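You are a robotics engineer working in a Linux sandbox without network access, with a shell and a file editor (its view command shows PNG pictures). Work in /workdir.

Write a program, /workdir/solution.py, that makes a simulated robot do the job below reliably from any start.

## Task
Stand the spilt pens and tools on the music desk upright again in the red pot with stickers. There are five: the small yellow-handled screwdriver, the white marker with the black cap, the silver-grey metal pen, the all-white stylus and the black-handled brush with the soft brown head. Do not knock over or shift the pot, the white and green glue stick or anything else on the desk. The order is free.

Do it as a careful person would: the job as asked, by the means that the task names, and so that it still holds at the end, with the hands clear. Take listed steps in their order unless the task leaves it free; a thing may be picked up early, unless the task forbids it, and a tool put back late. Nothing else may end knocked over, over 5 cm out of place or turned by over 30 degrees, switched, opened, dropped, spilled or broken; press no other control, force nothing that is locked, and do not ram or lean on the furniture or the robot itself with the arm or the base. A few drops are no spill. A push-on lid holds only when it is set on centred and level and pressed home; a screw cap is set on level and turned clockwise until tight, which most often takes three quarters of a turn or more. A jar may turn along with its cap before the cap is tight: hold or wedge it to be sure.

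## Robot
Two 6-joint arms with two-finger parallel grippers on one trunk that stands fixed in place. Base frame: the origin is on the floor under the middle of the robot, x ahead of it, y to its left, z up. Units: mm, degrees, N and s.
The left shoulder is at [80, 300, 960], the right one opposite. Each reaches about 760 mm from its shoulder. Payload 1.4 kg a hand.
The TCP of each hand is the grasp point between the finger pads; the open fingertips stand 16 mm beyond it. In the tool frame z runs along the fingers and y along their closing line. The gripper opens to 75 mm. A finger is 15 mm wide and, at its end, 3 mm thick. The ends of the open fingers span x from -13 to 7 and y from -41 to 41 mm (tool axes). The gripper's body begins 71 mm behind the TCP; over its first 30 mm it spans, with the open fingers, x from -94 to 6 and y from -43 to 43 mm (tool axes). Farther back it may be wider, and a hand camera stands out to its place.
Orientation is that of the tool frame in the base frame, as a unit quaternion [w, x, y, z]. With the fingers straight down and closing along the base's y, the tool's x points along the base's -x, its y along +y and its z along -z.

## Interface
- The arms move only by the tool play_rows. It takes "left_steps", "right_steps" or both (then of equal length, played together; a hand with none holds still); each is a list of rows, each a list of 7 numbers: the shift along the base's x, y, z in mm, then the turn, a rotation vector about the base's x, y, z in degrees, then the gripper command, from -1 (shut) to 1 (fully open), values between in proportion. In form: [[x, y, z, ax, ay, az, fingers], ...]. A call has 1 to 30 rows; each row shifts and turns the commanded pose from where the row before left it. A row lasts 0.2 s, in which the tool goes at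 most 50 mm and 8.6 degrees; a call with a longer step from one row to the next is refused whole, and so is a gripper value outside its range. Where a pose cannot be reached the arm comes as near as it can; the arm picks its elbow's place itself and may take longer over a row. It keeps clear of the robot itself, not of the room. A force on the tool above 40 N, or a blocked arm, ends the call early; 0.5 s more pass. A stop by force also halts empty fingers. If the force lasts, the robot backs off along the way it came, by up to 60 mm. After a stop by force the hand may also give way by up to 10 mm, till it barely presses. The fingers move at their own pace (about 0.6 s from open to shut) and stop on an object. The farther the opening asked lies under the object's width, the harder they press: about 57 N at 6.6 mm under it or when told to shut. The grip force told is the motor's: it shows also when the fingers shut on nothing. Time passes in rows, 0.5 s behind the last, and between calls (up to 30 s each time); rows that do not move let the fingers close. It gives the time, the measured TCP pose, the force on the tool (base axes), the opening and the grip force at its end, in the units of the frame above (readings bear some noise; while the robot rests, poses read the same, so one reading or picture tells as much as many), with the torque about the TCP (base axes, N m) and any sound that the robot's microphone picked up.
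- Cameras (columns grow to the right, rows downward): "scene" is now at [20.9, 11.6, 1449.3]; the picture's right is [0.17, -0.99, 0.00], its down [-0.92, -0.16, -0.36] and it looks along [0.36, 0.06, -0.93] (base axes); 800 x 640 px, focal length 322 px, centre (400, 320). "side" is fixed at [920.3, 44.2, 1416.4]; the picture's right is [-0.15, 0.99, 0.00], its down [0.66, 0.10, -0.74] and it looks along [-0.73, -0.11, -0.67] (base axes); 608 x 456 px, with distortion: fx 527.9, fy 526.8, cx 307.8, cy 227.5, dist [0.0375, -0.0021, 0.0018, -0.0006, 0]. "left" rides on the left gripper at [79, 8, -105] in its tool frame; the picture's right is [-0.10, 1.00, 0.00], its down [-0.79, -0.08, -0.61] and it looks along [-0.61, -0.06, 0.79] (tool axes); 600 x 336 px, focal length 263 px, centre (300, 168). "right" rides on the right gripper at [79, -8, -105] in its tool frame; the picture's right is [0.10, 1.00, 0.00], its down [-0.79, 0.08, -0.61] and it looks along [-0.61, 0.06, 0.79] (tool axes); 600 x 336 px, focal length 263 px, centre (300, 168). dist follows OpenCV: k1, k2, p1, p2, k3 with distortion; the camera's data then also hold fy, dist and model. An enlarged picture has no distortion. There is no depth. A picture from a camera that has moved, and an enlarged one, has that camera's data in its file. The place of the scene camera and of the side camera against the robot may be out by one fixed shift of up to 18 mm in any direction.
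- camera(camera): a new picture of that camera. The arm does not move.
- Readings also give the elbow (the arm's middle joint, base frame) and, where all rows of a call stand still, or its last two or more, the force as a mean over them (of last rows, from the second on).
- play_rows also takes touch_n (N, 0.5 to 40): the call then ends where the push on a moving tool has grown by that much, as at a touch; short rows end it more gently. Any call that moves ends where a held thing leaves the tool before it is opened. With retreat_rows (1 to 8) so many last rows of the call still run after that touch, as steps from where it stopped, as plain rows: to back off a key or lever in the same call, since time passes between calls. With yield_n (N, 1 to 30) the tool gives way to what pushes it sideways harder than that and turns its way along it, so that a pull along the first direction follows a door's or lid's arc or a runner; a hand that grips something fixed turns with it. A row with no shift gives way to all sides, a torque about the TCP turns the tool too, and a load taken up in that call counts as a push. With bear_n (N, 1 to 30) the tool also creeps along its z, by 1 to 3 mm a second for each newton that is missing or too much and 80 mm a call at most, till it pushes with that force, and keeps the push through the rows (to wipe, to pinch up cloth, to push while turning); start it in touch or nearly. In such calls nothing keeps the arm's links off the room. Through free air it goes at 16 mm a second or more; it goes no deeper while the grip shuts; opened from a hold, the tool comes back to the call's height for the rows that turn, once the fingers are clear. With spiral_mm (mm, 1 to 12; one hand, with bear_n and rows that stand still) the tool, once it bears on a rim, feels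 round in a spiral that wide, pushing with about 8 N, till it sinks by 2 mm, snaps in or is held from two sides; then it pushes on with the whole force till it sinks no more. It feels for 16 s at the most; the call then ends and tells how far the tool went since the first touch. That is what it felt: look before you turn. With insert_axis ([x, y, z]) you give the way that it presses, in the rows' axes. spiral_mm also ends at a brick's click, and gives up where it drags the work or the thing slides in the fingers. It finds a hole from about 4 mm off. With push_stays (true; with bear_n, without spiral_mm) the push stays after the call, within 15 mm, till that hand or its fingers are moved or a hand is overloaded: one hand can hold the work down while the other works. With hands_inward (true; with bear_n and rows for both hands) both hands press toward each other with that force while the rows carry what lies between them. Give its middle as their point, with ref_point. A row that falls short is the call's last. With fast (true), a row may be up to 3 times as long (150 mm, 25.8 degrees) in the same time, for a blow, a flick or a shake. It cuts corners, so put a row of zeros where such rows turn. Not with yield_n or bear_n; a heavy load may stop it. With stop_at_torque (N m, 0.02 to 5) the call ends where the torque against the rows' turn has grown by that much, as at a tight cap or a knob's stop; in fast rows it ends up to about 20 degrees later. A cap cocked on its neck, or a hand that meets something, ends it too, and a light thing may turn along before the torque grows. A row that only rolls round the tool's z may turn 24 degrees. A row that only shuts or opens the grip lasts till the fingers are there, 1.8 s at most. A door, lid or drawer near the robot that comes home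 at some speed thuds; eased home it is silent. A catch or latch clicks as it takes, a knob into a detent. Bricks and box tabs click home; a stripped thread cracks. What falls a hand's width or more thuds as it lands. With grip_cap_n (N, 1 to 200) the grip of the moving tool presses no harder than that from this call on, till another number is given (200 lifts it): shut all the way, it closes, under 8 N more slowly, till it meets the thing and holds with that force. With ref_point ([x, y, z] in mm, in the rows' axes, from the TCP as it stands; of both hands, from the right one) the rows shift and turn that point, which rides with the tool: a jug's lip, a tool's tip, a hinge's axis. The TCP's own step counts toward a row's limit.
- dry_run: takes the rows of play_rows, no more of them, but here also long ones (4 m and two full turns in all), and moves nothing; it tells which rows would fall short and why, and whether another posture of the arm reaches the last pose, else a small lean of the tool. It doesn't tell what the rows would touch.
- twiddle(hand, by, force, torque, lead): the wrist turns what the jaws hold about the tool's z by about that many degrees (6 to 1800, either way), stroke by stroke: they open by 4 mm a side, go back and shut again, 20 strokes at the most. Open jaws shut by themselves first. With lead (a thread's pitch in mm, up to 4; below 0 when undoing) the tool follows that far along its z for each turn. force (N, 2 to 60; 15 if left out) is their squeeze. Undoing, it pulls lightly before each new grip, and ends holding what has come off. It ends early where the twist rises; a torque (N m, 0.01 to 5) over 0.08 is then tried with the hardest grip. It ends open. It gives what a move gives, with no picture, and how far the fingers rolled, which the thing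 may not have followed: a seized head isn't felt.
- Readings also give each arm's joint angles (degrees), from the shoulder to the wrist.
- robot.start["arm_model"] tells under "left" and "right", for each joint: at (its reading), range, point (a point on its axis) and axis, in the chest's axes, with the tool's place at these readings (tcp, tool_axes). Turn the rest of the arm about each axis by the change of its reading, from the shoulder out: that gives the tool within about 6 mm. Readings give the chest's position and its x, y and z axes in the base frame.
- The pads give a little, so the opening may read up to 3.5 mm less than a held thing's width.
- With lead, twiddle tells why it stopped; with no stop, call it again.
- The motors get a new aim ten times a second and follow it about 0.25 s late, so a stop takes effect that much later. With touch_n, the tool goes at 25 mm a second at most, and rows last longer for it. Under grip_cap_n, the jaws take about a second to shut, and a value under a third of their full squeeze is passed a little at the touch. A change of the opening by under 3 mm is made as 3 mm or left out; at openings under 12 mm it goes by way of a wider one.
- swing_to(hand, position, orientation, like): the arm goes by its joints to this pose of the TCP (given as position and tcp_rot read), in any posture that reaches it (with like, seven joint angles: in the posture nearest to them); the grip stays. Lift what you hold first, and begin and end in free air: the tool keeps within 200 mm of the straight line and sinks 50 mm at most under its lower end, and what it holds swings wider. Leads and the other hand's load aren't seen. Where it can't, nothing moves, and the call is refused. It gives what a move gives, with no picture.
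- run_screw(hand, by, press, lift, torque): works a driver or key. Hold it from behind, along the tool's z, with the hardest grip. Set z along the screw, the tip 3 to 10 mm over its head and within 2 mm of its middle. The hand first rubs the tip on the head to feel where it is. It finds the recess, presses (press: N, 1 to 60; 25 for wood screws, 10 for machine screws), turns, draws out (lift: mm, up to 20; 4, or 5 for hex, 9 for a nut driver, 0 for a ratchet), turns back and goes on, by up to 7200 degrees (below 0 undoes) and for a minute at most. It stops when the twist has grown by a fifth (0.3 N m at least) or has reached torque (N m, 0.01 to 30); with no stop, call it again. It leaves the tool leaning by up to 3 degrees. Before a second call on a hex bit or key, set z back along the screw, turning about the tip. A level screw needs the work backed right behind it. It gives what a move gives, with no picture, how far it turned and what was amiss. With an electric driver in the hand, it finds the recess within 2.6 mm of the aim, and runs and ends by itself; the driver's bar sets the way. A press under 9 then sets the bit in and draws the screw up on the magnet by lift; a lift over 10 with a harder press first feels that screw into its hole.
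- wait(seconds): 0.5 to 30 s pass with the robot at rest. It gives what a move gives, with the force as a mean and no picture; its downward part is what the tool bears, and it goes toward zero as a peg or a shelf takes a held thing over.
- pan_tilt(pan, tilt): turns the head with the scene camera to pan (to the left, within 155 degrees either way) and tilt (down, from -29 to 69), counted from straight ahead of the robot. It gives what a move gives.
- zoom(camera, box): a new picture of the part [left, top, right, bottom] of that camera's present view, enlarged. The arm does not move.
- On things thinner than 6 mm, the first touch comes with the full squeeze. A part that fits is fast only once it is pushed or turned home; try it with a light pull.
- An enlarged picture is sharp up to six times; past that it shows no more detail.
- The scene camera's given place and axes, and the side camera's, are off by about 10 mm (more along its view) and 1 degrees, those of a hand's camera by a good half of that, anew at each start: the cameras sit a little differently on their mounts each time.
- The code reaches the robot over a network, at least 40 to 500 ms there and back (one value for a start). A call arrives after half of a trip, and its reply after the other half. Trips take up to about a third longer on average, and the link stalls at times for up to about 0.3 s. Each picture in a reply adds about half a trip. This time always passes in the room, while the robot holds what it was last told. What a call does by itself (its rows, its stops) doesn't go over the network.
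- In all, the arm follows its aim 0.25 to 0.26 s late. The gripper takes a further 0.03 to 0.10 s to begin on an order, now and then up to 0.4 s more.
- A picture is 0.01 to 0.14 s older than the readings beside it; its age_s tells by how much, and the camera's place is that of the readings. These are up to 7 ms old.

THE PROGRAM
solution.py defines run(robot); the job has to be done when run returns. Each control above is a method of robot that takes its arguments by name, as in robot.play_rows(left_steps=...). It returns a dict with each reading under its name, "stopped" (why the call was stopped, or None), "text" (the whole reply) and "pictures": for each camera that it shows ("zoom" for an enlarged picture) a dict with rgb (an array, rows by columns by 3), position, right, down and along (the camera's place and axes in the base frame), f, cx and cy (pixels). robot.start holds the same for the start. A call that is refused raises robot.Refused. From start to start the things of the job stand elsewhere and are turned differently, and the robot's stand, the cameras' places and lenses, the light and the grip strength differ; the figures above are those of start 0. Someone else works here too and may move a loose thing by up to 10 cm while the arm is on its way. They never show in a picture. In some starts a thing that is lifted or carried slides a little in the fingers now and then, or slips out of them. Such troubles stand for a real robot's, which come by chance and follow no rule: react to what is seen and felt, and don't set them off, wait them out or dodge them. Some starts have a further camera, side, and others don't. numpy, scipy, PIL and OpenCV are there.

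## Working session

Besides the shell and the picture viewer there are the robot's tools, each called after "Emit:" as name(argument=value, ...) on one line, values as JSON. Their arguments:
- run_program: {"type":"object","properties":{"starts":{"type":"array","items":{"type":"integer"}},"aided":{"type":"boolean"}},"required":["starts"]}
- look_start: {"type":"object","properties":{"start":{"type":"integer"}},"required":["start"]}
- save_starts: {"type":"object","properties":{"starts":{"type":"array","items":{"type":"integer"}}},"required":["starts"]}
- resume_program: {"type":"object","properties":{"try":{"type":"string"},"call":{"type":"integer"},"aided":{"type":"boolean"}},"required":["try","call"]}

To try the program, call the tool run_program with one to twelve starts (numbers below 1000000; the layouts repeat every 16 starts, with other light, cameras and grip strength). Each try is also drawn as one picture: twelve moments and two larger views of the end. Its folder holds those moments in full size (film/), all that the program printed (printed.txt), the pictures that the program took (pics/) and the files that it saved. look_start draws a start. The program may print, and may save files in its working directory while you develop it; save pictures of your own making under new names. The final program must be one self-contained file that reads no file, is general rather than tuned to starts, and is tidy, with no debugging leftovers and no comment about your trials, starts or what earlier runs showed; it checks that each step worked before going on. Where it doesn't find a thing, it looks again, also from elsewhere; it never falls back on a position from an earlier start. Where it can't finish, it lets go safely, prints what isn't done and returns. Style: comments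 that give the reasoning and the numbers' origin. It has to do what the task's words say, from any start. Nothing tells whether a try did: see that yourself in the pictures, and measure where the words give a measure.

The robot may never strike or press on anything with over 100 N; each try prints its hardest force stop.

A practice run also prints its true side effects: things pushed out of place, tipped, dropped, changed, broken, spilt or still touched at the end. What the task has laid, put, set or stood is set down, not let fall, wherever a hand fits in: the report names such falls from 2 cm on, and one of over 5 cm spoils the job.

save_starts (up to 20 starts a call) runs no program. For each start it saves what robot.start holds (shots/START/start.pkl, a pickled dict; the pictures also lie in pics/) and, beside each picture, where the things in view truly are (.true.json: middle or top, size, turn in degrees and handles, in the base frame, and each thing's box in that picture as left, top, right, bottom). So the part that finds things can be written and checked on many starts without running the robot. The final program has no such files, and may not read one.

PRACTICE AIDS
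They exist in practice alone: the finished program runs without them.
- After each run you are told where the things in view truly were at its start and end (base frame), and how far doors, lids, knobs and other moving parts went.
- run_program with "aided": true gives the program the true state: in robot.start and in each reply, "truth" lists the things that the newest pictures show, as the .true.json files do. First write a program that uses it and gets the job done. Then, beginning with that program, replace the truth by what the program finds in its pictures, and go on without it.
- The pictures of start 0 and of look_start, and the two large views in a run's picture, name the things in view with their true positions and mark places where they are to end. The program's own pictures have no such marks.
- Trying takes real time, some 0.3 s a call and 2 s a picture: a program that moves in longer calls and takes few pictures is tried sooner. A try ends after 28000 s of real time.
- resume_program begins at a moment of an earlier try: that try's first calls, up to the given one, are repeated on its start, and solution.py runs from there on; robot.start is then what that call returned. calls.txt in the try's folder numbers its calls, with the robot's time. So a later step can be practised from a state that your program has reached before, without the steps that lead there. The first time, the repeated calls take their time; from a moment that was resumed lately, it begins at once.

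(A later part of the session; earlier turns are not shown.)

```bash
cd /workdir; cat > t2.py <<'E'
import json,pickle,glob,sys
import numpy as np, cv2
for s in list(range(16,32))+[33,49,65,81]:
    d=pickle.load(open(f'shots/{s}/start.pkl','rb'))
    th={}
    for f in glob.glob(f'shots/{s}/pics/*.true.json'):
        for t in json.load(open(f))['things']:
            if 'size' in t: th[t['name']]=t
    print(s, d['head pan, tilt'], d['pictures']['scene']['f'],d['pictures']['side']['position'],' '.join(f"{n[:5]}{[int(x) for x in t['centre'][:2]]}{t['yaw']}" for n,t in sorted(th.items())))
E
python3 t2.py
```

```text
16 [-3.2, 58.6] 383.7 [  -9.1  326.4 1565.1] fine [320, 110]-90.0 make-[492, 58]150.0 pen p[535, -97]-162.0 small[295, -90]-90.0 steel[297, 85]-90.0 stylu[293, 33]-90.0
17 [-0.8, 60.9] 322.9 [ 587.8 -423.7 1566.9] compu[656, 208]-121.0 fine [516, 134]-135.0 glue [651, -127]-135.0 glue [651, -127]-135.0 make-[558, -35]132.0 pen p[532, -144]-148.0 small[357, 11]-135.0 steel[482, 133]-135.0 stylu[442, 99]-135.0
18 [-4.2, 56.3] 374.7 [ 797.6 -229.5 1509.9] compu[417, 311]-76.0 fine [370, 160]-90.0 make-[506, 123]-83.0 pen p[548, -41]-108.0 small[345, -40]-90.0 steel[347, 135]-90.0 stylu[343, 83]-90.0
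19 [-15.6, 68.8] 364.4 [ 870.8  317.8 1355.2] fine [270, 60]-90.0 make-[491, 29]-169.0 pen p[381, -112]158.0 small[245, -140]-90.0 steel[247, 35]-90.0 stylu[243, -17]-90.0
20 [16.0, 65.4] 318.3 [ 899.3   92.3 1384.7] fine [320, 110]-90.0 make-[490, 80]-90.0 pen p[462, -98]84.0 small[295, -90]-90.0 steel[297, 85]-90.0 stylu[293, 33]-90.0
21 [2.8, 55.8] 313.0 [ 873.4 -300.4 1460.5] fine [370, 110]-90.0 make-[499, 109]81.0 pen p[620, -73]15.0 small[345, -90]-90.0 steel[347, 85]-90.0 stylu[343, 33]-90.0
22 [3.6, 62.1] 333.3 [ 865.4  253.1 1453.7] fine [320, 110]-90.0 make-[525, 85]170.0 pen p[565, -102]83.0 small[295, -90]-90.0 steel[297, 85]-90.0 stylu[293, 33]-90.0
23 [-4.4, 53.6] 311.9 [ 797.8    5.4 1535.1] fine [320, 110]-90.0 make-[435, 101]91.0 pen p[535, -67]22.0 small[295, -90]-90.0 steel[297, 85]-90.0 stylu[293, 33]-90.0
24 [4.7, 56.9] 336.4 [ 639.7  297.2 1564.9] fine [320, 110]-90.0 make-[432, -28]-98.0 pen p[534, -64]2.0 small[295, -90]-90.0 steel[297, 85]-90.0 stylu[293, 33]-90.0
25 [2.0, 67.9] 393.2 [ 765.6  -58.5 1558.4] compu[367, 311]-76.0 fine [320, 160]-90.0 make-[487, 105]151.0 pen p[482, -48]-75.0 small[295, -40]-90.0 steel[297, 135]-90.0 stylu[293, 83]-90.0
26 [13.3, 56.6] 343.9 [ 853.8  130.7 1459.1] fine [320, 110]-90.0 make-[477, 61]172.0 pen p[460, -94]-56.0 small[295, -90]-90.0 steel[297, 85]-90.0 stylu[293, 33]-90.0
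27 [-15.6, 53.6] 301.4 [ 669.8 -413.4 1537.9] compu[367, 311]-76.0 fine [320, 160]-90.0 make-[531, 126]3.0 pen p[496, -1]-141.0 small[295, -40]-90.0 steel[297, 135]-90.0 stylu[293, 83]-90.0
28 [15.3, 68.5] 315.5 [ 719.5  261.  1565.7] fine [320, 110]-90.0 make-[516, 69]176.0 pen p[504, -91]-36.0 small[295, -90]-90.0 steel[297, 85]-90.0 stylu[293, 33]-90.0
29 [2.1, 56.1] 305.9 [ 781.   282.8 1512.6] fine [320, 110]-90.0 make-[490, 80]-90.0 pen p[583, -57]102.0 small[295, -90]-90.0 steel[297, 85]-90.0 stylu[293, 33]-90.0
30 [3.7, 50.1] 302.6 [ 898.1   86.1 1503.4] fine [370, 110]-90.0 make-[551, 94]10.0 pen p[531, -83]-121.0 small[345, -90]-90.0 steel[347, 85]-90.0 stylu[343, 33]-90.0
31 [-23.6, 66.9] 368.9 [ 909.6 -169.  1342.7] fine [320, 110]-90.0 make-[388, -9]-6.0 pen p[453, -104]-8.0 small[295, -90]-90.0 steel[297, 85]-90.0 stylu[293, 33]-90.0
33 [-4.9, 65.0] 331.0 [ 860.  -245.  1518.4] compu[656, 208]-121.0 fine [516, 134]-135.0 glue [651, -127]-135.0 glue [651, -127]-135.0 make-[558, -35]132.0 pen p[532, -144]-148.0 small[357, 11]-135.0 steel[482, 133]-135.0 stylu[442, 99]-135.0
49 [-4.0, 53.2] 303.9 [ 978.4  284.3 1347.4] compu[656, 208]-121.0 fine [516, 134]-135.0 glue [651, -127]-135.0 glue [651, -127]-135.0 make-[558, -35]132.0 pen p[532, -144]-148.0 small[357, 11]-135.0 steel[482, 133]-135.0 stylu[442, 99]-135.0
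65 [-15.5, 54.8] 370.0 [ 906.   -36.3 1524.8] compu[656, 208]-121.0 fine [516, 134]-135.0 glue [651, -127]-135.0 glue [651, -127]-135.0 make-[558, -35]132.0 pen p[532, -144]-148.0 small[357, 11]-135.0 steel[482, 133]-135.0 stylu[442, 99]-135.0
81 [15.8, 50.0] 312.7 [ 934.   239.3 1438.1] compu[656, 208]-121.0 fine [516, 134]-135.0 glue [651, -127]-135.0 glue [651, -127]-135.0 make-[558, -35]132.0 pen p[532, -144]-148.0 small[357, 11]-135.0 steel[482, 133]-135.0 stylu[442, 99]-135.0
```

View /workdir/shots/1/pics/000_scene.png

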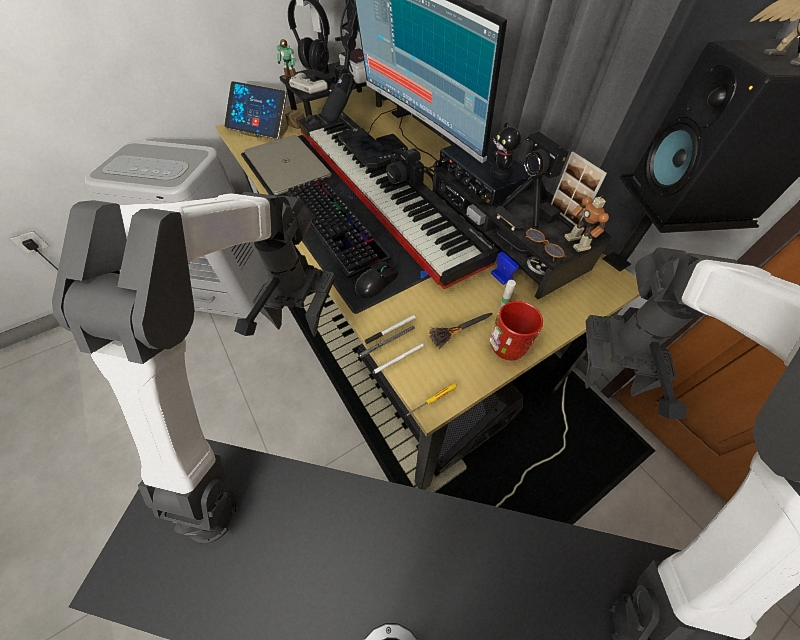

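View /workdir/shots/1/pics/000_side.png

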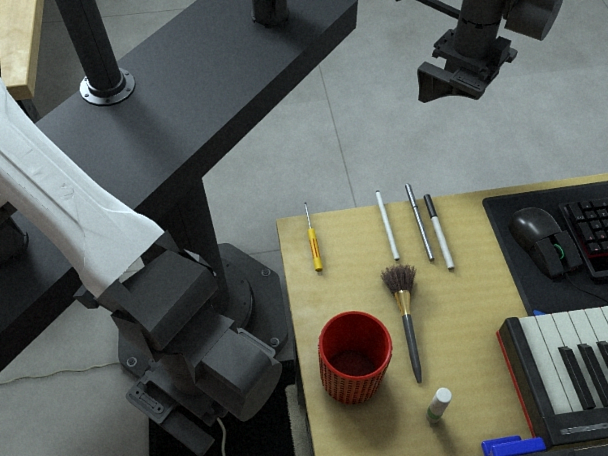

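```bash
cd /workdir; cat > solution.py <<'E'
import numpy as np, pickle, time
from scipy.spatial.transform import Rotation as Rot
def pose(r,h='right'):
    q=r[h+'_tcp_rot']; return np.array(r[h+'_position']), Rot.from_quat([q[1],q[2],q[3],q[0]])
def show(tag,r):
    p,R=pose(r); print(tag,r['time_s'],p,np.round(R.as_matrix()[:,2],3),r['right_wrist_force'],r['right_finger_gap'],r['right_joint angles'],r['stopped'],list(r.get('pictures',{})))
def run(robot):
    log=[]
    r=robot.start; show('start',r)
    print([a for a in dir(robot) if not a.startswith('_')])
    r=robot.pan_tilt(pan=-3,tilt=58); print(r['text']); log.append(r)
    r=robot.camera(camera='scene'); print(r['text']); log.append(r)
    r=robot.zoom(camera='scene',box=[300,220,500,420]); print(r['text'],{k:(v if k!='rgb' else v.shape) for k,v in r['pictures']['zoom'].items()}); log.append(r)
    r=robot.zoom(camera='scene',box=[330,330,460,420]); print({k:(v if k!='rgb' else v.shape) for k,v in r['pictures']['zoom'].items()}); log.append(r)
    r=robot.play_rows(right_steps=[[0,0,20,0,0,0,1]]*3); print(r['text']); show('up60',r); log.append(r)
    r=robot.play_rows(right_steps=[[0,0,0,0,0,0,1]]*2); show('zero',r)
    r=robot.play_rows(right_steps=[[0,0,0,0,0,0,1]]*2); show('zero',r)
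    r=robot.play_rows(right_steps=[[-5,35,0,0,0,0,1]]*10); show('y350',r); log.append(r)
    r=robot.play_rows(right_steps=[[0,0,-20,0,0,0,1]]*5); show('dn100',r); log.append(r)
    r=robot.zoom(camera='right',box=[150,0,450,336]); print({k:(v if k!='rgb' else v.shape) for k,v in r['pictures']['zoom'].items()}); log.append(r)
    for i in range(4):
        r=robot.play_rows(right_steps=[[0,2,0,0,0,0,1]]); show('y2',r)
    for i in range(4):
        r=robot.play_rows(right_steps=[[0,0,2,0,0,0,1]]); show('z2',r)
    r=robot.play_rows(right_steps=[[0,0,0,0,0,0,-0.3]]); show('grip',r); log.append(r)
    r=robot.play_rows(right_steps=[[0,0,0,0,0,0,-1]]); show('grip',r); log.append(r)
    r=robot.dry_run(right_steps=[[0,0,0,0,60,0,1]]); print(r)
    r=robot.wait(seconds=0.5); print(r['text'])
    pickle.dump(log,open('log.pkl','wb'))
E
```

```text
(no output)
```

Emit:
run_program(starts=[0], aided=true)

```text
start 0: the program ran to its end; ended at 28 s after 22 calls; force stops 0; side effects: none; picture: runs/004_start0/film.png
truly, at the start (base frame, mm): make-up brush middle [492.0, 58.0, 766.0], turned 150.0 degrees; pen pot middle [535.0, -97.0, 805.0], turned -162.0 degrees; small screwdriver middle [295.0, -90.0, 756.0], turned -90.0 degrees; fine marker middle [320.0, 110.0, 756.0], turned -90.0 degrees; steel pen middle [297.0, 85.0, 755.0], turned -90.0 degrees; stylus middle [293.0, 33.0, 754.0], turned -90.0 degrees; mouse main button middle [394.0, 285.0, 776.0], slid to -0.0 (shut 0.0, open 1.0); keypad minus key middle [402.0, 324.0, 777.0], slid to -0.0 (shut 0.0, open 4.0); keypad plus key middle [373.0, 324.0, 777.0], slid to -0.0 (shut 0.0, open 4.0); mouse wheel middle [398.0, 269.0, 776.0], turned to -0.0 degrees (shut 0.0, open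 360.0); keypad star key middle [402.0, 343.0, 777.0], slid to -0.0 (shut 0.0, open 4.0); keypad nine key middle [383.0, 343.0, 777.0], slid to -0.0 (shut 0.0, open 4.0); mouse menu button middle [402.0, 253.0, 776.0], slid to -0.0 (shut 0.0, open 1.0); keypad six key middle [364.0, 343.0, 777.0], slid to -0.0 (shut 0.0, open 4.0); keypad slash key middle [402.0, 361.0, 777.0], slid to -0.0 (shut 0.0, open 4.0); keypad eight key middle [383.0, 362.0, 777.0], slid to -0.0 (shut 0.0, open 4.0)
truly, at the end (base frame, mm): make-up brush middle [492.0, 58.0, 766.0], turned 150.0 degrees; pen pot middle [535.0, -97.0, 805.0], turned -162.0 degrees; small screwdriver middle [295.0, -90.0, 756.0], turned -90.0 degrees; fine marker middle [320.0, 110.0, 756.0], turned -90.0 degrees; steel pen middle [297.0, 85.0, 755.0], turned -90.0 degrees; stylus middle [293.0, 33.0, 754.0], turned -90.0 degrees; mouse main button middle [394.0, 285.0, 776.0], slid to -0.0 (shut 0.0, open 1.0); keypad minus key middle [402.0, 324.0, 777.0], slid to -0.0 (shut 0.0, open 4.0); keypad plus key middle [373.0, 324.0, 777.0], slid to -0.0 (shut 0.0, open 4.0); mouse wheel middle [398.0, 269.0, 776.0], turned to -0.0 degrees (shut 0.0, open 360.0); keypad star key middle [402.0, 343.0, 777.0], slid to -0.0 (shut 0.0, open 4.0); keypad nine key middle [383.0, 343.0, 777.0], slid to -0.0 (shut 0.0, open 4.0); mouse menu button middle [402.0, 253.0, 776.0], slid to -0.0 (shut 0.0, open 1.0); keypad six key middle [364.0, 343.0, 777.0], slid to -0.0 (shut 0.0, open 4.0); keypad slash key middle [402.0, 361.0, 777.0], slid to -0.0 (shut 0.0, open 4.0); keypad eight key middle [383.0, 362.0, 777.0], slid to -0.0 (shut 0.0, open 4.0)
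truly, parts that move: mouse main button slides from 0 (shut) to 1 (open) mm: -0 at the start, -0 to -0 on the way, -0 at the end; keypad minus key slides from 0 (shut) to 4 (open) mm: -0 at the start, -0 to -0 on the way, -0 at the end; keypad plus key slides from 0 (shut) to 4 (open) mm: -0 at the start, -0 to -0 on the way, -0 at the end; mouse wheel turns from 0 (shut) to 360 (open) degrees: -0 at the start, -0 to -0 on the way, -0 at the end; keypad star key slides from 0 (shut) to 4 (open) mm: -0 at the start, -0 to -0 on the way, -0 at the end; keypad nine key slides from 0 (shut) to 4 (open) mm: -0 at the start, -0 to -0 on the way, -0 at the end; mouse menu button slides from 0 (shut) to 1 (open) mm: -0 at the start, -0 to -0 on the way, -0 at the end; keypad six key slides from 0 (shut) to 4 (open) mm: -0 at the start, -0 to -0 on the way, -0 at the end
-1.0], 'now': -0.0, 'shut_open': [0.0, 1.0]}, {'name': 'keypad minus key', 'centre': [402.0, 324.0, 777.0], 'handles': [[402.0, 324.0, 781.0]], 'moves': 'slides', 'axis': [0.0, 0.0, -1.0], 'now': -0.0, 'shut_open': [0.0, 4.0]}, {'name': 'keypad plus key', 'centre': [373.0, 324.0, 777.0], 'handles': [[373.0, 324.0, 781.0]], 'moves': 'slides', 'axis': [0.0, 0.0, -1.0], 'now': -0.0, 'shut_open': [0.0, 4.0]}, {'name': 'mouse wheel', 'centre': [398.0, 269.0, 776.0], 'moves': 'turns', 'axis': [0.24, -0.97, 0.0], 'pivot': [398.0, 269.0, 776.0], 'now': -0.0, 'shut_open': [0.0, 360.0]}, {'name': 'keypad star key', 'centre': [402.0, 343.0, 777.0], 'handles': [[402.0, 343.0, 781.0]], 'moves': 'slides', 'axis': [0.0, 0.0, -1.0], 'now': -0.0, 'shut_open': [0.0, 4.0]}, {'name': 'keypad nine key', 'centre': [383.0, 343.0, 777.0], 'handles': [[383.0, 343.0, 781.0]], 'moves': 'slides', 'axis': [0.0, 0.0, -1.0], 'now': -0.0, 'shut_open':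 [0.0, 4.0]}, {'name': 'mouse menu button', 'centre': [402.0, 253.0, 776.0], 'handles': [[405.0, 254.0, 782.0]], 'moves': 'slides', 'axis': [0.0, 0.0, -1.0], 'now': -0.0, 'shut_open': [0.0, 1.0]}, {'name': 'keypad six key', 'centre': [364.0, 343.0, 777.0], 'handles': [[364.0, 343.0, 781.0]], 'moves': 'slides', 'axis': [0.0, 0.0, -1.0], 'now': -0.0, 'shut_open': [0.0, 4.0]}, {'name': 'keypad slash key', 'centre': [402.0, 361.0, 777.0], 'handles': [[402.0, 361.0, 781.0]], 'moves': 'slides', 'axis': [0.0, 0.0, -1.0], 'now': -0.0, 'shut_open': [0.0, 4.0]}, {'name': 'keypad eight key', 'centre': [383.0, 362.0, 777.0], 'handles': [[383.0, 362.0, 781.0]], 'moves': 'slides', 'axis': [0.0, 0.0, -1.0], 'now': -0.0, 'shut_open': [0.0, 4.0]}], 'pictures': {}}
time_s: 27.3
left_position: [394.4, 300.1, 887.6]
left_tcp_rot: [-0.005, 0.004, 1.0, 0.005]
left_wrist_force: [-0.2, 0.3, 0.6]
left_mean force: [-0.17, -0.38, 0.05]
left_wrist_torque: [-0.02, -0.01, -0.04]
left_finger_gap: 75.0
left_finger_force: 0.1
left_joint angles: [0.3, 26.6, 0.0, 93.0, 61.0, 90.6, -0.2]
left_elbow: [198.1, 299.0, 1196.0]
right_position: [347.8, 39.4, 853.1]
right_tcp_rot: [-0.001, -0.001, 1.0, 0.007]
right_wrist_force: [1.7, 1.7, 0.4]
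right_mean force: [2.23, 1.82, 0.45]
right_wrist_torque: [0.0, 0.0, 0.01]
right_finger_gap: 0.0
right_finger_force: 43.5
right_joint angles: [45.4, 50.3, 0.0, 61.5, 67.7, 89.4, 45.4]
right_elbow: [217.0, -140.9, 1128.7]
chest position: [0.0, 0.1, 960.1]
chest axes: [[1.0, 0.0, 0.0], [0.0, 1.0, 0.0], [0.0, 0.0, 1.0]]
head pan, tilt: [-3.0, 58.0]
```

```bash
cd /workdir/runs/004_start0; ls . pics film; cut -c1-330 printed.txt | grep -v '^left_' | head -120; cat calls.txt | cut -c1-120
```

```text
.:
calls.txt
film
film.png
log.pkl
pics
printed.txt
solution.py

film:
00_0s.png
01_2s.png
02_2s.png
03_8s.png
04_8s.png
05_13s.png
06_13s.png
07_19s.png
08_19s.png
09_24s.png
10_24s.png
11_28s.png

pics:
000_left.json
000_left.png
000_right.json
000_right.png
000_scene.json
000_scene.png
000_side.json
000_side.png
002_scene.json
002_scene.png
003_zoom.json
003_zoom.png
004_zoom.json
004_zoom.png
011_zoom.json
011_zoom.png
start 0.0 [ 395.4 -300.4  884.8] [-0.006  0.006 -1.   ] [0.6, 0.3, -0.5] 75.0 [-0.2, 26.8, 0.0, 93.3, 60.3, 89.7, -0.2] None ['scene', 'right', 'left', 'side']
['Refused', 'start']
time_s: 1.4
right_position: [395.4, -300.6, 884.8]
right_tcp_rot: [-0.003, 0.0, 1.0, 0.003]
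right_wrist_force: [0.7, -0.3, -0.6]
right_wrist_torque: [0.0, -0.05, -0.04]
right_finger_gap: 75.0
right_finger_force: 0.0
right_joint angles: [-0.3, 26.8, 0.0, 93.3, 60.3, 89.7, -0.2]
right_elbow: [198.9, -300.9, 1195.8]
chest position: [0.0, 0.1, 960.1]
chest axes: [[1.0, 0.0, 0.0], [0.0, 1.0, 0.0], [0.0, 0.0, 1.0]]
head pan, tilt: [-3.0, 58.0]
taken
3.20 times; it has an f, cx and cy of its own {'position': array([  40.4,   -4.6, 1463.9]), 'right': array([-0.0531, -0.9986,  0.    ]), 'down': array([-0.8467,  0.045 , -0.5302]), 'along': array([ 0.5294, -0.0281, -0.8479]), 'f': 1032.0, 'cx': 400.0, 'cy': 320.0, 'age_s': 0.02, 'rgb': (640, 800, 3)}
{'position': array([  40.4,   -4.6, 1463.9]), 'right': array([-0.0531, -0.9986,  0.    ]), 'down': array([-0.8467,  0.045 , -0.5302]), 'along': array([ 0.5294, -0.0281, -0.8479]), 'f': 1984.7, 'cx': 430.8, 'cy': -18.5, 'age_s': 0.031, 'rgb': (640, 800, 3)}
time_s: 5.0
right_position: [395.0, -300.6, 938.7]
right_tcp_rot: [-0.01, 0.0, 1.0, 0.002]
right_wrist_force: [-0.6, 0.4, -2.1]
right_wrist_torque: [0.03, -0.05, 0.0]
right_finger_gap: 75.0
right_finger_force: 0.0
right_joint angles: [-0.2, 25.2, 0.0, 83.3, 72.7, 89.7, -0.2]
right_elbow: [191.9, -301.1, 1199.1]
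right joints allow a turn about the tool's z of: [120.0, -120.0]
chest position: [0.0, 0.1, 960.1]
chest axes: [[1.0, 0.0, 0.0], [0.0, 1.0, 0.0], [0.0, 0.0, 1.0]]
head pan, tilt: [-3.0, 58.0]
up60 5.0 [ 395.  -300.6  938.7] [-0.02   0.004 -1.   ] [-0.6, 0.4, -2.1] 75.0 [-0.2, 25.2, 0.0, 83.3, 72.7, 89.7, -0.2] None []
zero 6.3 [ 394.6 -300.8  938.9] [-0.022  0.006 -1.   ] [0.1, 0.3, -2.3] 75.0 [-0.3, 25.2, 0.0, 83.3, 72.8, 89.7, -0.2] None []
zero 7.7 [ 394.7 -300.8  939. ] [-0.022  0.006 -1.   ] [-0.9, -0.1, -2.4] 75.0 [-0.3, 25.2, 0.0, 83.2, 72.8, 89.7, -0.2] None []
y350 10.7 [345.2  30.3 947.6] [-0.006  0.018 -1.   ] [-6.0, -6.4, -1.8] 75.0 [44.8, 48.7, 0.0, 42.8, 88.1, 89.0, 44.5] None []
dn100 12.6 [347.5  33.5 852. ] [-0.     0.022 -1.   ] [-1.1, -0.2, 2.7] 75.0 [44.8, 48.5, 0.0, 65.0, 65.6, 89.1, 44.8] None []
{'position': array([268.5,  23.8, 957.5]), 'right': array([-0.0987,  0.9948,  0.0235]), 'down': array([0.7868, 0.0635, 0.6139]), 'along': array([ 0.6093,  0.0791, -0.789 ]), 'f': 263.3, 'cx': 300.0, 'cy': 168.0, 'age_s': 0.038, 'rgb': (336, 600, 3)}
y2 14.4 [345.9  33.  848. ] [-0.008  0.014 -1.   ] [-3.9, -3.9, -0.5] 75.0 [45.0, 49.1, 0.0, 64.9, 65.7, 89.1, 44.8] None []
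y2 15.6 [346.9  35.6 848.5] [-0.006  0.018 -1.   ] [-5.1, -5.8, 0.1] 75.0 [45.1, 49.6, 0.0, 64.0, 66.0, 89.1, 44.9] None []
y2 16.7 [347.1  36.6 848.1] [-0.006  0.018 -1.   ] [-3.0, -4.6, 0.0] 75.0 [45.1, 49.8, 0.0, 63.6, 66.1, 89.1, 45.0] None []
y2 17.9 [347.1  38.9 847.8] [-0.006  0.018 -1.   ] [-6.7, -8.7, -0.5] 75.0 [45.4, 50.2, 0.0, 63.0, 66.3, 89.1, 45.3] None []
z2 19.0 [347.5  39.5 850.1] [-0.006  0.018 -1.   ] [-3.8, -4.6, -0.1] 75.0 [45.4, 50.3, 0.0, 62.2, 66.9, 89.1, 45.3] None []
z2 20.2 [346.9  39.6 850.9] [-0.008  0.016 -1.   ] [-2.8, -5.0, -0.5] 75.0 [45.4, 50.3, 0.0, 62.1, 67.2, 89.1, 45.3] None []
z2 21.3 [347.4  40.  852.4] [-0.008  0.016 -1.   ] [-3.4, -4.5, -1.0] 75.0 [45.4, 50.3, 0.0, 61.7, 67.6, 89.1, 45.3] None []
z2 22.5 [347.3  39.7 854.5] [-0.008  0.016 -1.   ] [-2.9, -4.1, -0.9] 75.0 [45.4, 50.4, 0.0, 61.2, 68.1, 89.1, 45.3] None []
grip 24.1 [348.1  39.8 854.4] [-0.002  0.012 -1.   ] [0.1, -1.2, 0.1] 26.7 [45.5, 50.3, 0.0, 61.2, 68.0, 89.4, 45.4] None []
grip 25.4 [347.9  39.4 853.2] [-0.002  0.014 -1.   ] [1.7, 1.8, 0.5] 0.0 [45.4, 50.3, 0.0, 61.5, 67.7, 89.4, 45.4] None []
{'stopped': None, 'text': 'right hand would fall short: row 1 (row 1: joint 4 at its end (1 is at the shoulder); short by 2.0 mm and 46.0 degrees; no clear posture reaches the last pose from here)', 'right hand would fall short': 'row 1 (row 1: joint 4 at its end (1 is at the shoulder); short by 2.0 mm and 46.0 degrees; no clear
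time_s: 27.3
right_position: [347.8, 39.4, 853.1]
right_tcp_rot: [-0.001, -0.001, 1.0, 0.007]
right_wrist_force: [1.7, 1.7, 0.4]
right_mean force: [2.23, 1.82, 0.45]
right_wrist_torque: [0.0, 0.0, 0.01]
right_finger_gap: 0.0
right_finger_force: 43.5
right_joint angles: [45.4, 50.3, 0.0, 61.5, 67.7, 89.4, 45.4]
right_elbow: [217.0, -140.9, 1128.7]
chest position: [0.0, 0.1, 960.1]
chest axes: [[1.0, 0.0, 0.0], [0.0, 1.0, 0.0], [0.0, 0.0, 1.0]]
head pan, tilt: [-3.0, 58.0]
1 1.4 s pan_tilt
2 1.9 s camera
3 2.5 s zoom
4 3.2 s zoom
5 5.0 s play_rows
6 6.3 s play_rows
7 7.7 s play_rows
8 10.7 s play_rows
9 12.6 s play_rows
10 13.1 s zoom
11 14.4 s play_rows
12 15.6 s play_rows
13 16.7 s play_rows
14 17.9 s play_rows
15 19.0 s play_rows
16 20.2 s play_rows
17 21.3 s play_rows
18 22.5 s play_rows
19 24.1 s play_rows
20 25.4 s play_rows
21 25.8 s dry_run
22 27.3 s wait
```

View /workdir/runs/004_start0/pics/003_zoom.png

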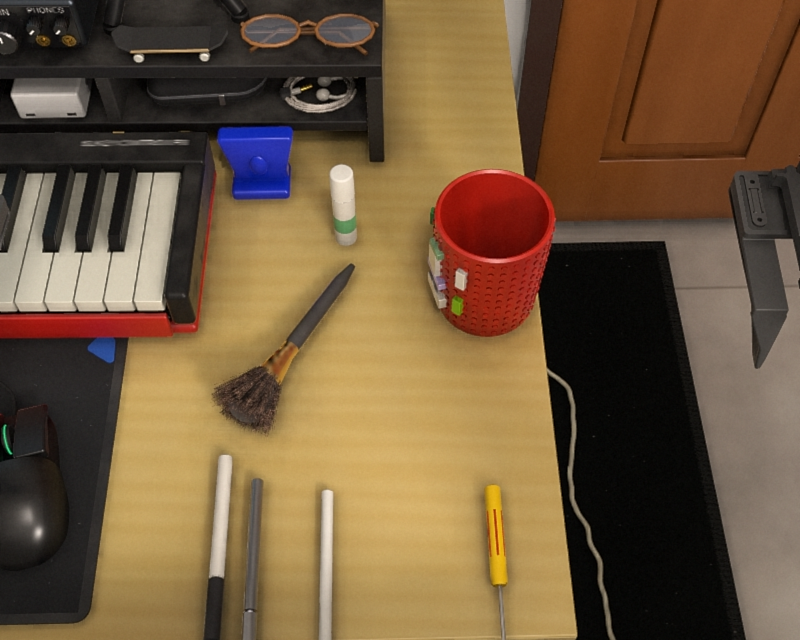

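View /workdir/runs/004_start0/pics/004_zoom.png

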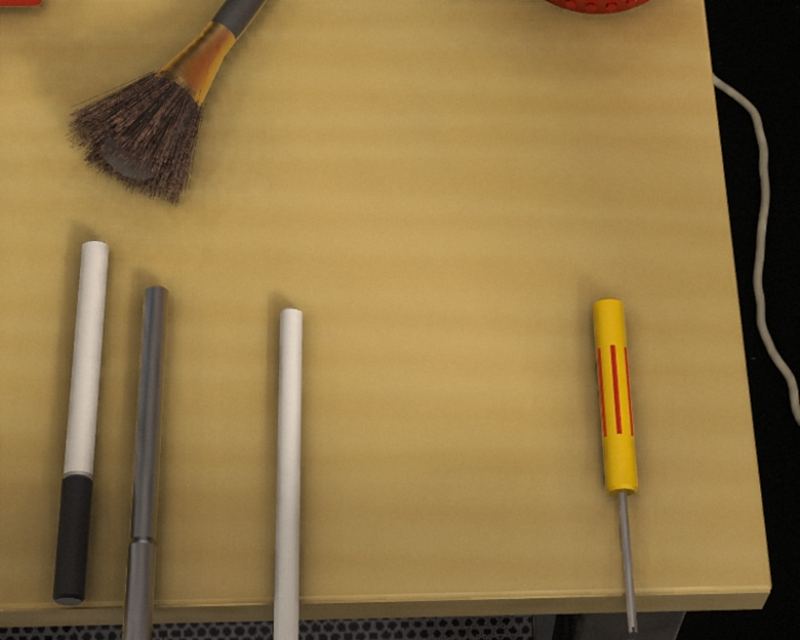

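View /workdir/runs/004_start0/pics/011_zoom.png

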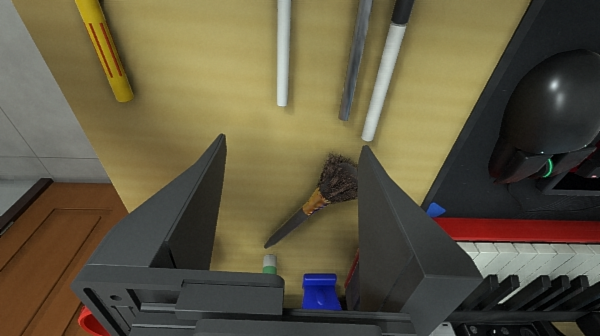

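View /workdir/runs/004_start0/film.png

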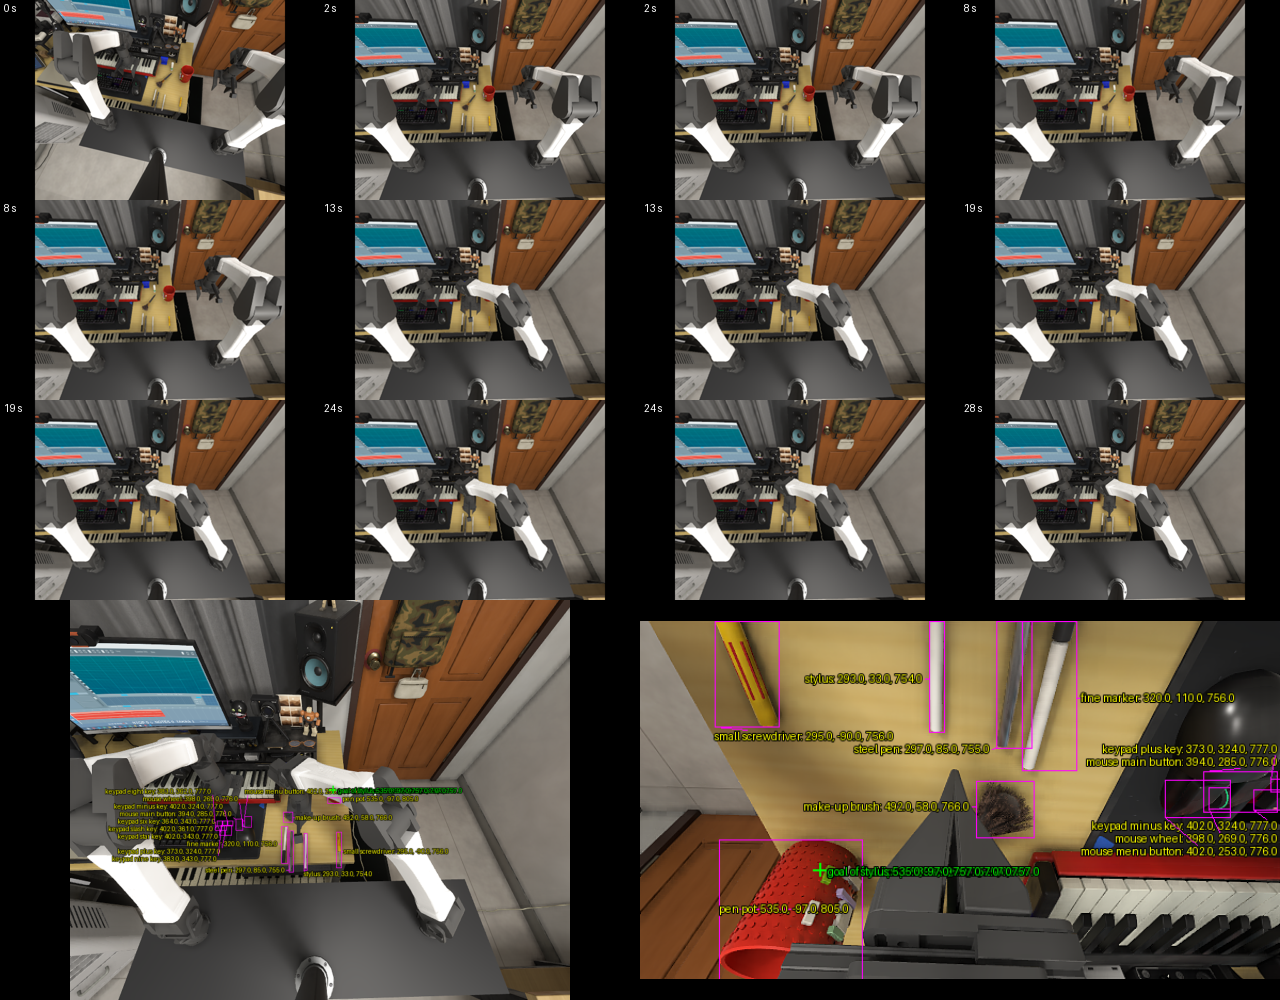

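```bash
cd /workdir; cat > kin.py <<'E'
import numpy as np, pickle
from scipy.spatial.transform import Rotation as Rot
def rotm(a,t):
    K=np.array([[0,-a[2],a[1]],[a[2],0,-a[0]],[-a[1],a[0],0]])
    return np.eye(3)+np.sin(t)*K+(1-np.cos(t))*K@K
class Kin:
    def __init__(s,start,hand):
        m=start['arm_model'][hand]; k=[0,1,3,4,5,6]
        c=np.array(start['chest position'])
        s.at=np.array(m['at'])[k]; s.rng=np.array(m['range'])[k]
        s.pt=np.array(m['point'])[k]+c; s.ax=np.array(m['axis'])[k]; s.ax/=np.linalg.norm(s.ax,axis=1)[:,None]
        s.p0=np.array(m['tcp'])+c; s.R0=Rot.from_matrix(np.array(m['tool_axes']).T).as_matrix()
    def fk(s,q,full=False):
        R=np.eye(3); t=np.zeros(3); P=[];A=[]
        for i in range(6):
            P.append(R@s.pt[i]+t); A.append(R@s.ax[i])
            Ri=rotm(s.ax[i],np.radians(q[i]-s.at[i]))
            t=t+R@(s.pt[i]-Ri@s.pt[i]); R=R@Ri
        if full: return R@s.p0+t,R@s.R0,np.array(P),np.array(A)
        return R@s.p0+t,R@s.R0
    def ik(s,p,R,q0=None,it=60):
        q=np.array(s.at if q0 is None else q0,float)
        for _ in range(it):
            pp,RR,P,A=s.fk(q,True)
            e=np.r_[p-pp,200*Rot.from_matrix(R@RR.T).as_rotvec()]
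            if np.linalg.norm(e)<0.05: break
            J=np.vstack([np.cross(A,pp-P).T,200*A.T])
            d=np.degrees(J.T@np.linalg.solve(J@J.T+25*np.eye(6),e))
            d*=min(1,20/np.abs(d).max())
            q=np.clip(q+d,s.rng[:,0],s.rng[:,1])
        return q,np.linalg.norm(e)
    def margin(s,q): return np.minimum(q-s.rng[:,0],s.rng[:,1]-q).min()
def pickR(udir,a,cfg=1):
    u=np.array([np.cos(np.radians(udir)),np.sin(np.radians(udir)),0]); a=np.radians(a)
    z=np.array([0,0,-1])*np.cos(a)+u*np.sin(a); x=cfg*(u*np.cos(a)+np.array([0,0,1])*np.sin(a))
    return np.c_[x,np.cross(z,x),z]
def placeR(az,a,cfg=1):
    h=np.array([np.cos(np.radians(az)),np.sin(np.radians(az)),0]); a=np.radians(a)
    z=h*np.cos(a)+np.array([0,0,-1])*np.sin(a); x=cfg*(np.array([0,0,-1])*np.cos(a)-h*np.sin(a))
    return np.c_[x,np.cross(z,x),z]
if __name__=='__main__':
    np.set_printoptions(precision=0,suppress=True,linewidth=150)
    st=pickle.load(open('shots/0/start.pkl','rb'))
    for hand in ['right','left']:
        K=Kin(st,hand)
        print(hand,K.fk([44.8,48.5,65,65.6,89.1,44.8])[0])
        for name,p,ud in [('sd',[345,-90],180),('mk',[380,110],180),('mk2',[430,160],180),('sd3',[295,-140],180),('mk1',[560,90],135),('sd1',[395,-25],135)]:
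            for a in [0,15,25]:
                o=[]
                for z in [766,820,880]:
                    q,e=K.ik(np.r_[p,z],pickR(ud,a)); o.append(f'{q} {e:.0f}')
                print(name,a,*o)
    K=Kin(st,'right')
    for p in [[535,-97],[381,-112],[620,-73],[496,0],[532,-144]]:
        for az in [0,30,60,90]:
            o=[]
            for z in [880,1020]:
                q,e=K.ik(np.r_[p,z],placeR(az,20)); o.append(f'{q} {e:.0f}')
            print(p,az,*o)
E
python3 kin.py
```

```text
right [348.  33. 852.]
sd 0 [ 33.  40. 101.  38.  90.  33.] 0 [33. 34. 98. 48. 90. 33.] 0 [33. 29. 91. 60. 90. 33.] 0
sd 15 [30. 52. 84. 57. 83. 29.] 0 [30. 46. 81. 66. 83. 29.] 0 [30. 42. 74. 77. 83. 29.] 0
sd 25 [28. 62. 70. 71. 79. 26.] 0 [28. 56. 68. 78. 79. 26.] 0 [28. 52. 62. 88. 79. 26.] 4
mk 0 [48. 87.  9. 83. 90. 48.] 16 [48. 84.  5. 88. 90. 48.] 16 [48. 78.  2. 88. 90. 48.] 32
mk 15 [45. 93.  2. 88. 79. 45.] 38 [45. 72. 32. 78. 79. 46.] 41 [45. 67. 30. 79. 79. 45.] 60
mk 25 [44. 80. 31. 78. 73. 42.] 57 [44. 76. 29. 79. 73. 42.] 65 [44. 71. 26. 79. 73. 42.] 89
mk2 0 [48. 91.  2. 85. 90. 48.] 78 [48. 70. 33. 68. 90. 49.] 65 [48. 66. 31. 78. 90. 48.] 85
mk2 15 [45. 79. 30. 77. 79. 46.] 110 [45. 75. 28. 78. 79. 45.] 99 [45. 71. 25. 78. 79. 45.] 99
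mk2 25 [44. 82. 27. 78. 73. 42.] 116 [44. 78. 25. 79. 73. 42.] 111 [43. 74. 22. 79. 73. 43.] 117
sd3 0 [ 30.  29. 121.  29.  90.  30.] 0 [ 30.  21. 118.  41.  90.  30.] 0 [ 30.  15. 111.  54.  90.  30.] 0
sd3 15 [ 27.  41. 106.  46.  83.  26.] 0 [ 27.  33. 104.  56.  83.  26.] 0 [27. 27. 98. 68. 83. 26.] 0
sd3 25 [25. 49. 96. 58. 80. 23.] 0 [25. 42. 94. 67. 80. 23.] 0 [25. 36. 90. 77. 80. 23.] 0
mk1 0 [34. 77. 31. 67. 90. 80.] 89 [34. 73. 28. 75. 90. 79.] 101 [34. 70. 25. 78. 90. 79.] 99
mk1 15 [30. 83. 23. 76. 76. 76.] 111 [30. 78. 22. 78. 76. 76.] 106 [30. 73. 22. 78. 76. 76.] 102
mk1 25 [28. 85. 22. 78. 66. 73.] 121 [28. 80. 22. 78. 66. 73.] 110 [28. 74. 22. 79. 67. 73.] 107
sd1 0 [34. 50. 84. 47. 90. 79.] 0 [34. 44. 80. 56. 90. 79.] 0 [34. 40. 73. 67. 90. 79.] 0
sd1 15 [28. 55. 78. 51. 76. 73.] 0 [28. 49. 75. 60. 76. 73.] 0 [28. 45. 69. 71. 76. 73.] 0
sd1 25 [26. 60. 73. 56. 67. 69.] 0 [26. 54. 71. 64. 67. 69.] 0 [26. 50. 65. 75. 67. 69.] 0
left [348. -33. 852.]
sd 0 [50. 68. 49. 64. 90. 50.] 0 [50. 65. 42. 73. 90. 50.] 0 [50. 70. 18. 88. 90. 50.] 22
sd 15 [46. 92.  3. 88. 79. 46.] 14 [46. 86.  2. 88. 79. 46.] 33 [46. 64. 33. 85. 79. 47.] 58
sd 25 [45. 94.  2. 88. 73. 42.] 40 [45. 74. 31. 79. 73. 43.] 55 [45. 69. 28. 80. 73. 43.] 89
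mk 0 [28. 44. 95. 42. 90. 28.] 0 [28. 38. 91. 51. 90. 28.] 0 [28. 33. 84. 62. 90. 28.] 0
mk 15 [25. 57. 74. 62. 84. 24.] 0 [25. 52. 71. 71. 84. 24.] 0 [25. 48. 64. 82. 84. 24.] 0
mk 25 [24. 68. 57. 78. 80. 22.] 0 [24. 63. 55. 85. 80. 22.] 0 [24. 60. 46. 88. 80. 22.] 50
mk2 0 [19. 49. 85. 46. 90. 19.] 0 [19. 44. 81. 55. 90. 19.] 0 [19. 40. 74. 66. 90. 19.] 0
mk2 15 [17. 64. 60. 70. 86. 17.] 0 [17. 60. 56. 79. 86. 17.] 0 [17. 58. 46. 88. 86. 17.] 13
mk2 25 [16. 81. 31. 88. 83. 15.] 24 [16. 82. 15. 88. 83. 15.] 83 [16. 69. 22. 88. 83. 15.] 171
sd3 0 [58. 72. 40. 68. 90. 58.] 0 [58. 71. 30. 79. 90. 58.] 0 [58. 68. 22. 87. 90. 58.] 58
sd3 15 [54. 80. 27. 79. 78. 53.] 15 [54. 83. 10. 88. 78. 53.] 25 [54. 78.  5. 88. 78. 53.] 53
sd3 25 [52. 92.  6. 88. 71. 50.] 33 [52. 88.  2. 88. 70. 50.] 51 [52. 82.  2. 88. 70. 50.] 76
mk1 0 [ 24.  81.  22.  76.  90. -21.] 47 [ 24.  80.  13.  83.  90. -21.] 46 [ 24.  74.  13.  88.  90. -21.] 56
mk1 15 [ 26.  83.  22.  79.  95. -19.] 75 [ 26.  81.  13.  88.  95. -20.] 82 [ 26.  75.  13.  88.  95. -20.] 88
mk1 25 [ 27.  87.  14.  86.  98. -20.] 99 [ 27.  83.  13.  88.  98. -19.] 104 [ 27.  77.  13.  88.  98. -19.] 113
sd1 0 [44. 68. 48. 64. 90. -1.] 0 [44. 65. 42. 73. 90. -1.] 0 [44. 71. 16. 88. 90. -1.] 29
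sd1 15 [44. 77. 33. 79. 90. -1.] 27 [44. 73. 30. 79. 90. -1.] 54 [44. 67. 27. 80. 90. -1.] 89
sd1 25 [44. 81. 29. 79. 90. -1.] 65 [44. 76. 27. 80. 90. -1.] 93 [44. 70. 24. 81. 90. -1.] 127
[535, -97] 0 [ 31.  29. 121. -37. 119.  12.] 0 [ 31.  13. 107.  -7. 119.  12.] 0
[535, -97] 30 [ 21.  27. 125. -43.  81.  -3.] 0 [ 21.  10. 111. -11.  81.  -3.] 0
[535, -97] 60 [ 11.  32. 114. -27.  45. -21.] 0 [ 11.  18.  99.   2.  45. -21.] 0
[535, -97] 90 [  7.  48.  76.  37.  21. -69.] 0 [  7.  45.  50.  66.  21. -69.] 0
[381, -112] 0 [ 46.   7. 152. -42. 133.  20.] 0 [ 46. -15. 133.  -0. 133.  20.] 0
[381, -112] 30 [ 31.   4. 161. -54.  91.   0.] 0 [ 31. -23. 141.  -7.  91.   0.] 0
[381, -112] 60 [ 15.   7. 153. -43.  48. -19.] 0 [ 15. -16. 134.  -1.  48. -19.] 0
[381, -112] 90 [  8.  19. 125.  14.  22. -67.] 0 [  8.   6. 106.  47.  22. -67.] 0
[620, -73] 0 [ 28.  43.  95. -26. 117.  10.] 0 [ 28.  32.  81.   0. 117.  10.] 0
[620, -73] 30 [ 20.  42. 100. -31.  80.  -4.] 0 [20. 29. 86. -4. 80. -4.] 0
[620, -73] 60 [ 12.  48.  85. -15.  46. -21.] 0 [ 12.  38.  69.  12.  46. -21.] 0
[620, -73] 90 [  9.  83.  10.  65.  22. -65.] 9 [  9.  58.  32.  59.  22. -58.] 34
[496, 0] 0 [ 45.  34. 112. -28. 132.  19.] 0 [ 45.  20.  97.   1. 132.  19.] 0
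[496, 0] 30 [ 36.  29. 122. -41.  96.   2.] 0 [ 36.  13. 108. -11.  96.   2.] 0
[496, 0] 60 [ 26.  32. 117. -35.  58. -13.] 0 [ 26.  16. 102.  -5.  58. -13.] 0
[496, 0] 90 [ 20.  41.  92.   3.  28. -43.] 0 [ 20.  32.  74.  31.  28. -43.] 0
[532, -144] 0 [ 25.  26. 128. -42. 114.   9.] 0 [ 25.   8. 113.  -9. 114.   9.] 0
[532, -144] 30 [ 14.  25. 130. -44.  75.  -6.] 0 [ 14.   7. 115. -11.  75.  -6.] 0
[532, -144] 60 [  5.  30. 116. -24.  39. -26.] 0 [  5.  16. 100.   6.  39. -26.] 0
[532, -144] 90 [  2.  51.  70.  54.  20. -85.] 0 [  2.  50.  40.  85.  20. -85.] 0
```

```bash
cd /workdir; cat > t3.py <<'E'
from kin import *
np.set_printoptions(precision=1,suppress=True,linewidth=150)
st=pickle.load(open('shots/0/start.pkl','rb'))
K=Kin(st,'right')
p=np.array([330,0,1120.]); v=p-np.array([40,-4,1464]); v/=np.linalg.norm(v)
for sy in (1,-1):
  for ang in (0,20,40):
    y=sy*v; z=np.array([0,1.,0]); z-=y*(z@y); z/=np.linalg.norm(z); z=Rot.from_rotvec(v*np.radians(ang)).apply(z)
    R=np.c_[np.cross(y,z),y,z]; print(sy,ang,z,K.ik(p,R),Rot.from_matrix(R).as_quat())
E
python3 t3.py
```

```text
1 0 [-0.  1.  0.] (array([ 26.4,  11.4, 144.1, -66.4,  26. , 118. ]), np.float64(402.8403713941139)) [-0.7 -0.2 -0.2  0.7]
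1 20 [0.3 0.9 0.2] (array([ 11.2,  70.5, 175. , -88. ,   2. , 118. ]), np.float64(391.0952123136885)) [-0.6 -0.1 -0.4  0.7]
1 40 [0.5 0.8 0.4] (array([ -1.7,  89.5, 175. , -88. ,   2. , 118. ]), np.float64(403.74832939417996)) [-0.5 -0.  -0.5  0.7]
-1 0 [-0.  1.  0.] (array([ 23.7,  -0.3, 122.1, -32.8,  23.4,  50.8]), np.float64(0.0014775383609386392)) [-0.2  0.7  0.7  0.2]
-1 20 [0.3 0.9 0.2] (array([ 26.4,  -2.3, 139.7, -66.6,  43.3,  66. ]), np.float64(0.0002285489618828239)) [-0.1  0.6  0.7  0.4]
-1 40 [0.5 0.8 0.4] (array([ 33.9,   0.4, 150.7, -87.9,  68.6,  67.8]), np.float64(0.03438330153048114)) [-0.   0.5  0.7  0.5]
```

```bash
cd /workdir; cat > solution.py <<'E'
import numpy as np, pickle, time
from scipy.spatial.transform import Rotation as Rot
def pose(r,h='right'):
    q=r[h+'_tcp_rot']; return np.array(r[h+'_position']), Rot.from_quat([q[1],q[2],q[3],q[0]])
def show(tag,r):
    p,R=pose(r); print(tag,r['time_s'],p,np.round(R.as_matrix()[:,2],3),r['right_wrist_force'],r['right_finger_gap'],r['right_joint angles'],r['stopped'],list(r.get('pictures',{})))
def quat(R):
    q=Rot.from_matrix(R).as_quat(); return [float(q[3]),float(q[0]),float(q[1]),float(q[2])]
def proj(c,p):
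    d=p-c['position']; return np.array([c['cx']+c['f']*(d@c['right'])/(d@c['along']),c['cy']+c['f']*(d@c['down'])/(d@c['along'])])
def run(robot):
    log=[]
    r=robot.pan_tilt(pan=0,tilt=48)
    c=robot.camera(camera='scene')['pictures']['scene']
    p=np.array([330,0,1120.]); v=p-np.array([40,-4,1464]); v/=np.linalg.norm(v)
    y=-v; z=np.array([0,1.,0]); z-=y*(z@y); z/=np.linalg.norm(z)
    R=np.c_[np.cross(y,z),y,z]
    for k,(RR,g) in enumerate([(R,1),(R,-1),(R@Rot.from_rotvec([0,0,np.radians(90)]).as_matrix(),-0.3),(R@Rot.from_rotvec([0,0,np.radians(-90)]).as_matrix(),-0.3)]):
        try:
            r=robot.swing_to(hand='right',position=list(p+np.array([0,60,0])),orientation=quat(RR)); show('sw',r)
        except robot.Refused as e:
            print(e); continue
        r=robot.play_rows(right_steps=[[0,0,0,0,0,0,g]]); show('g',r)
        u=proj(c,p-np.array([0,50,0]))
        z=robot.zoom(camera='scene',box=[int(u[0]-125),int(u[1]-100),int(u[0]+125),int(u[1]+100)])
        log.append((r,z['pictures']['zoom']))
    pickle.dump(log,open('log.pkl','wb'))
E
```

```text
(no output)
```

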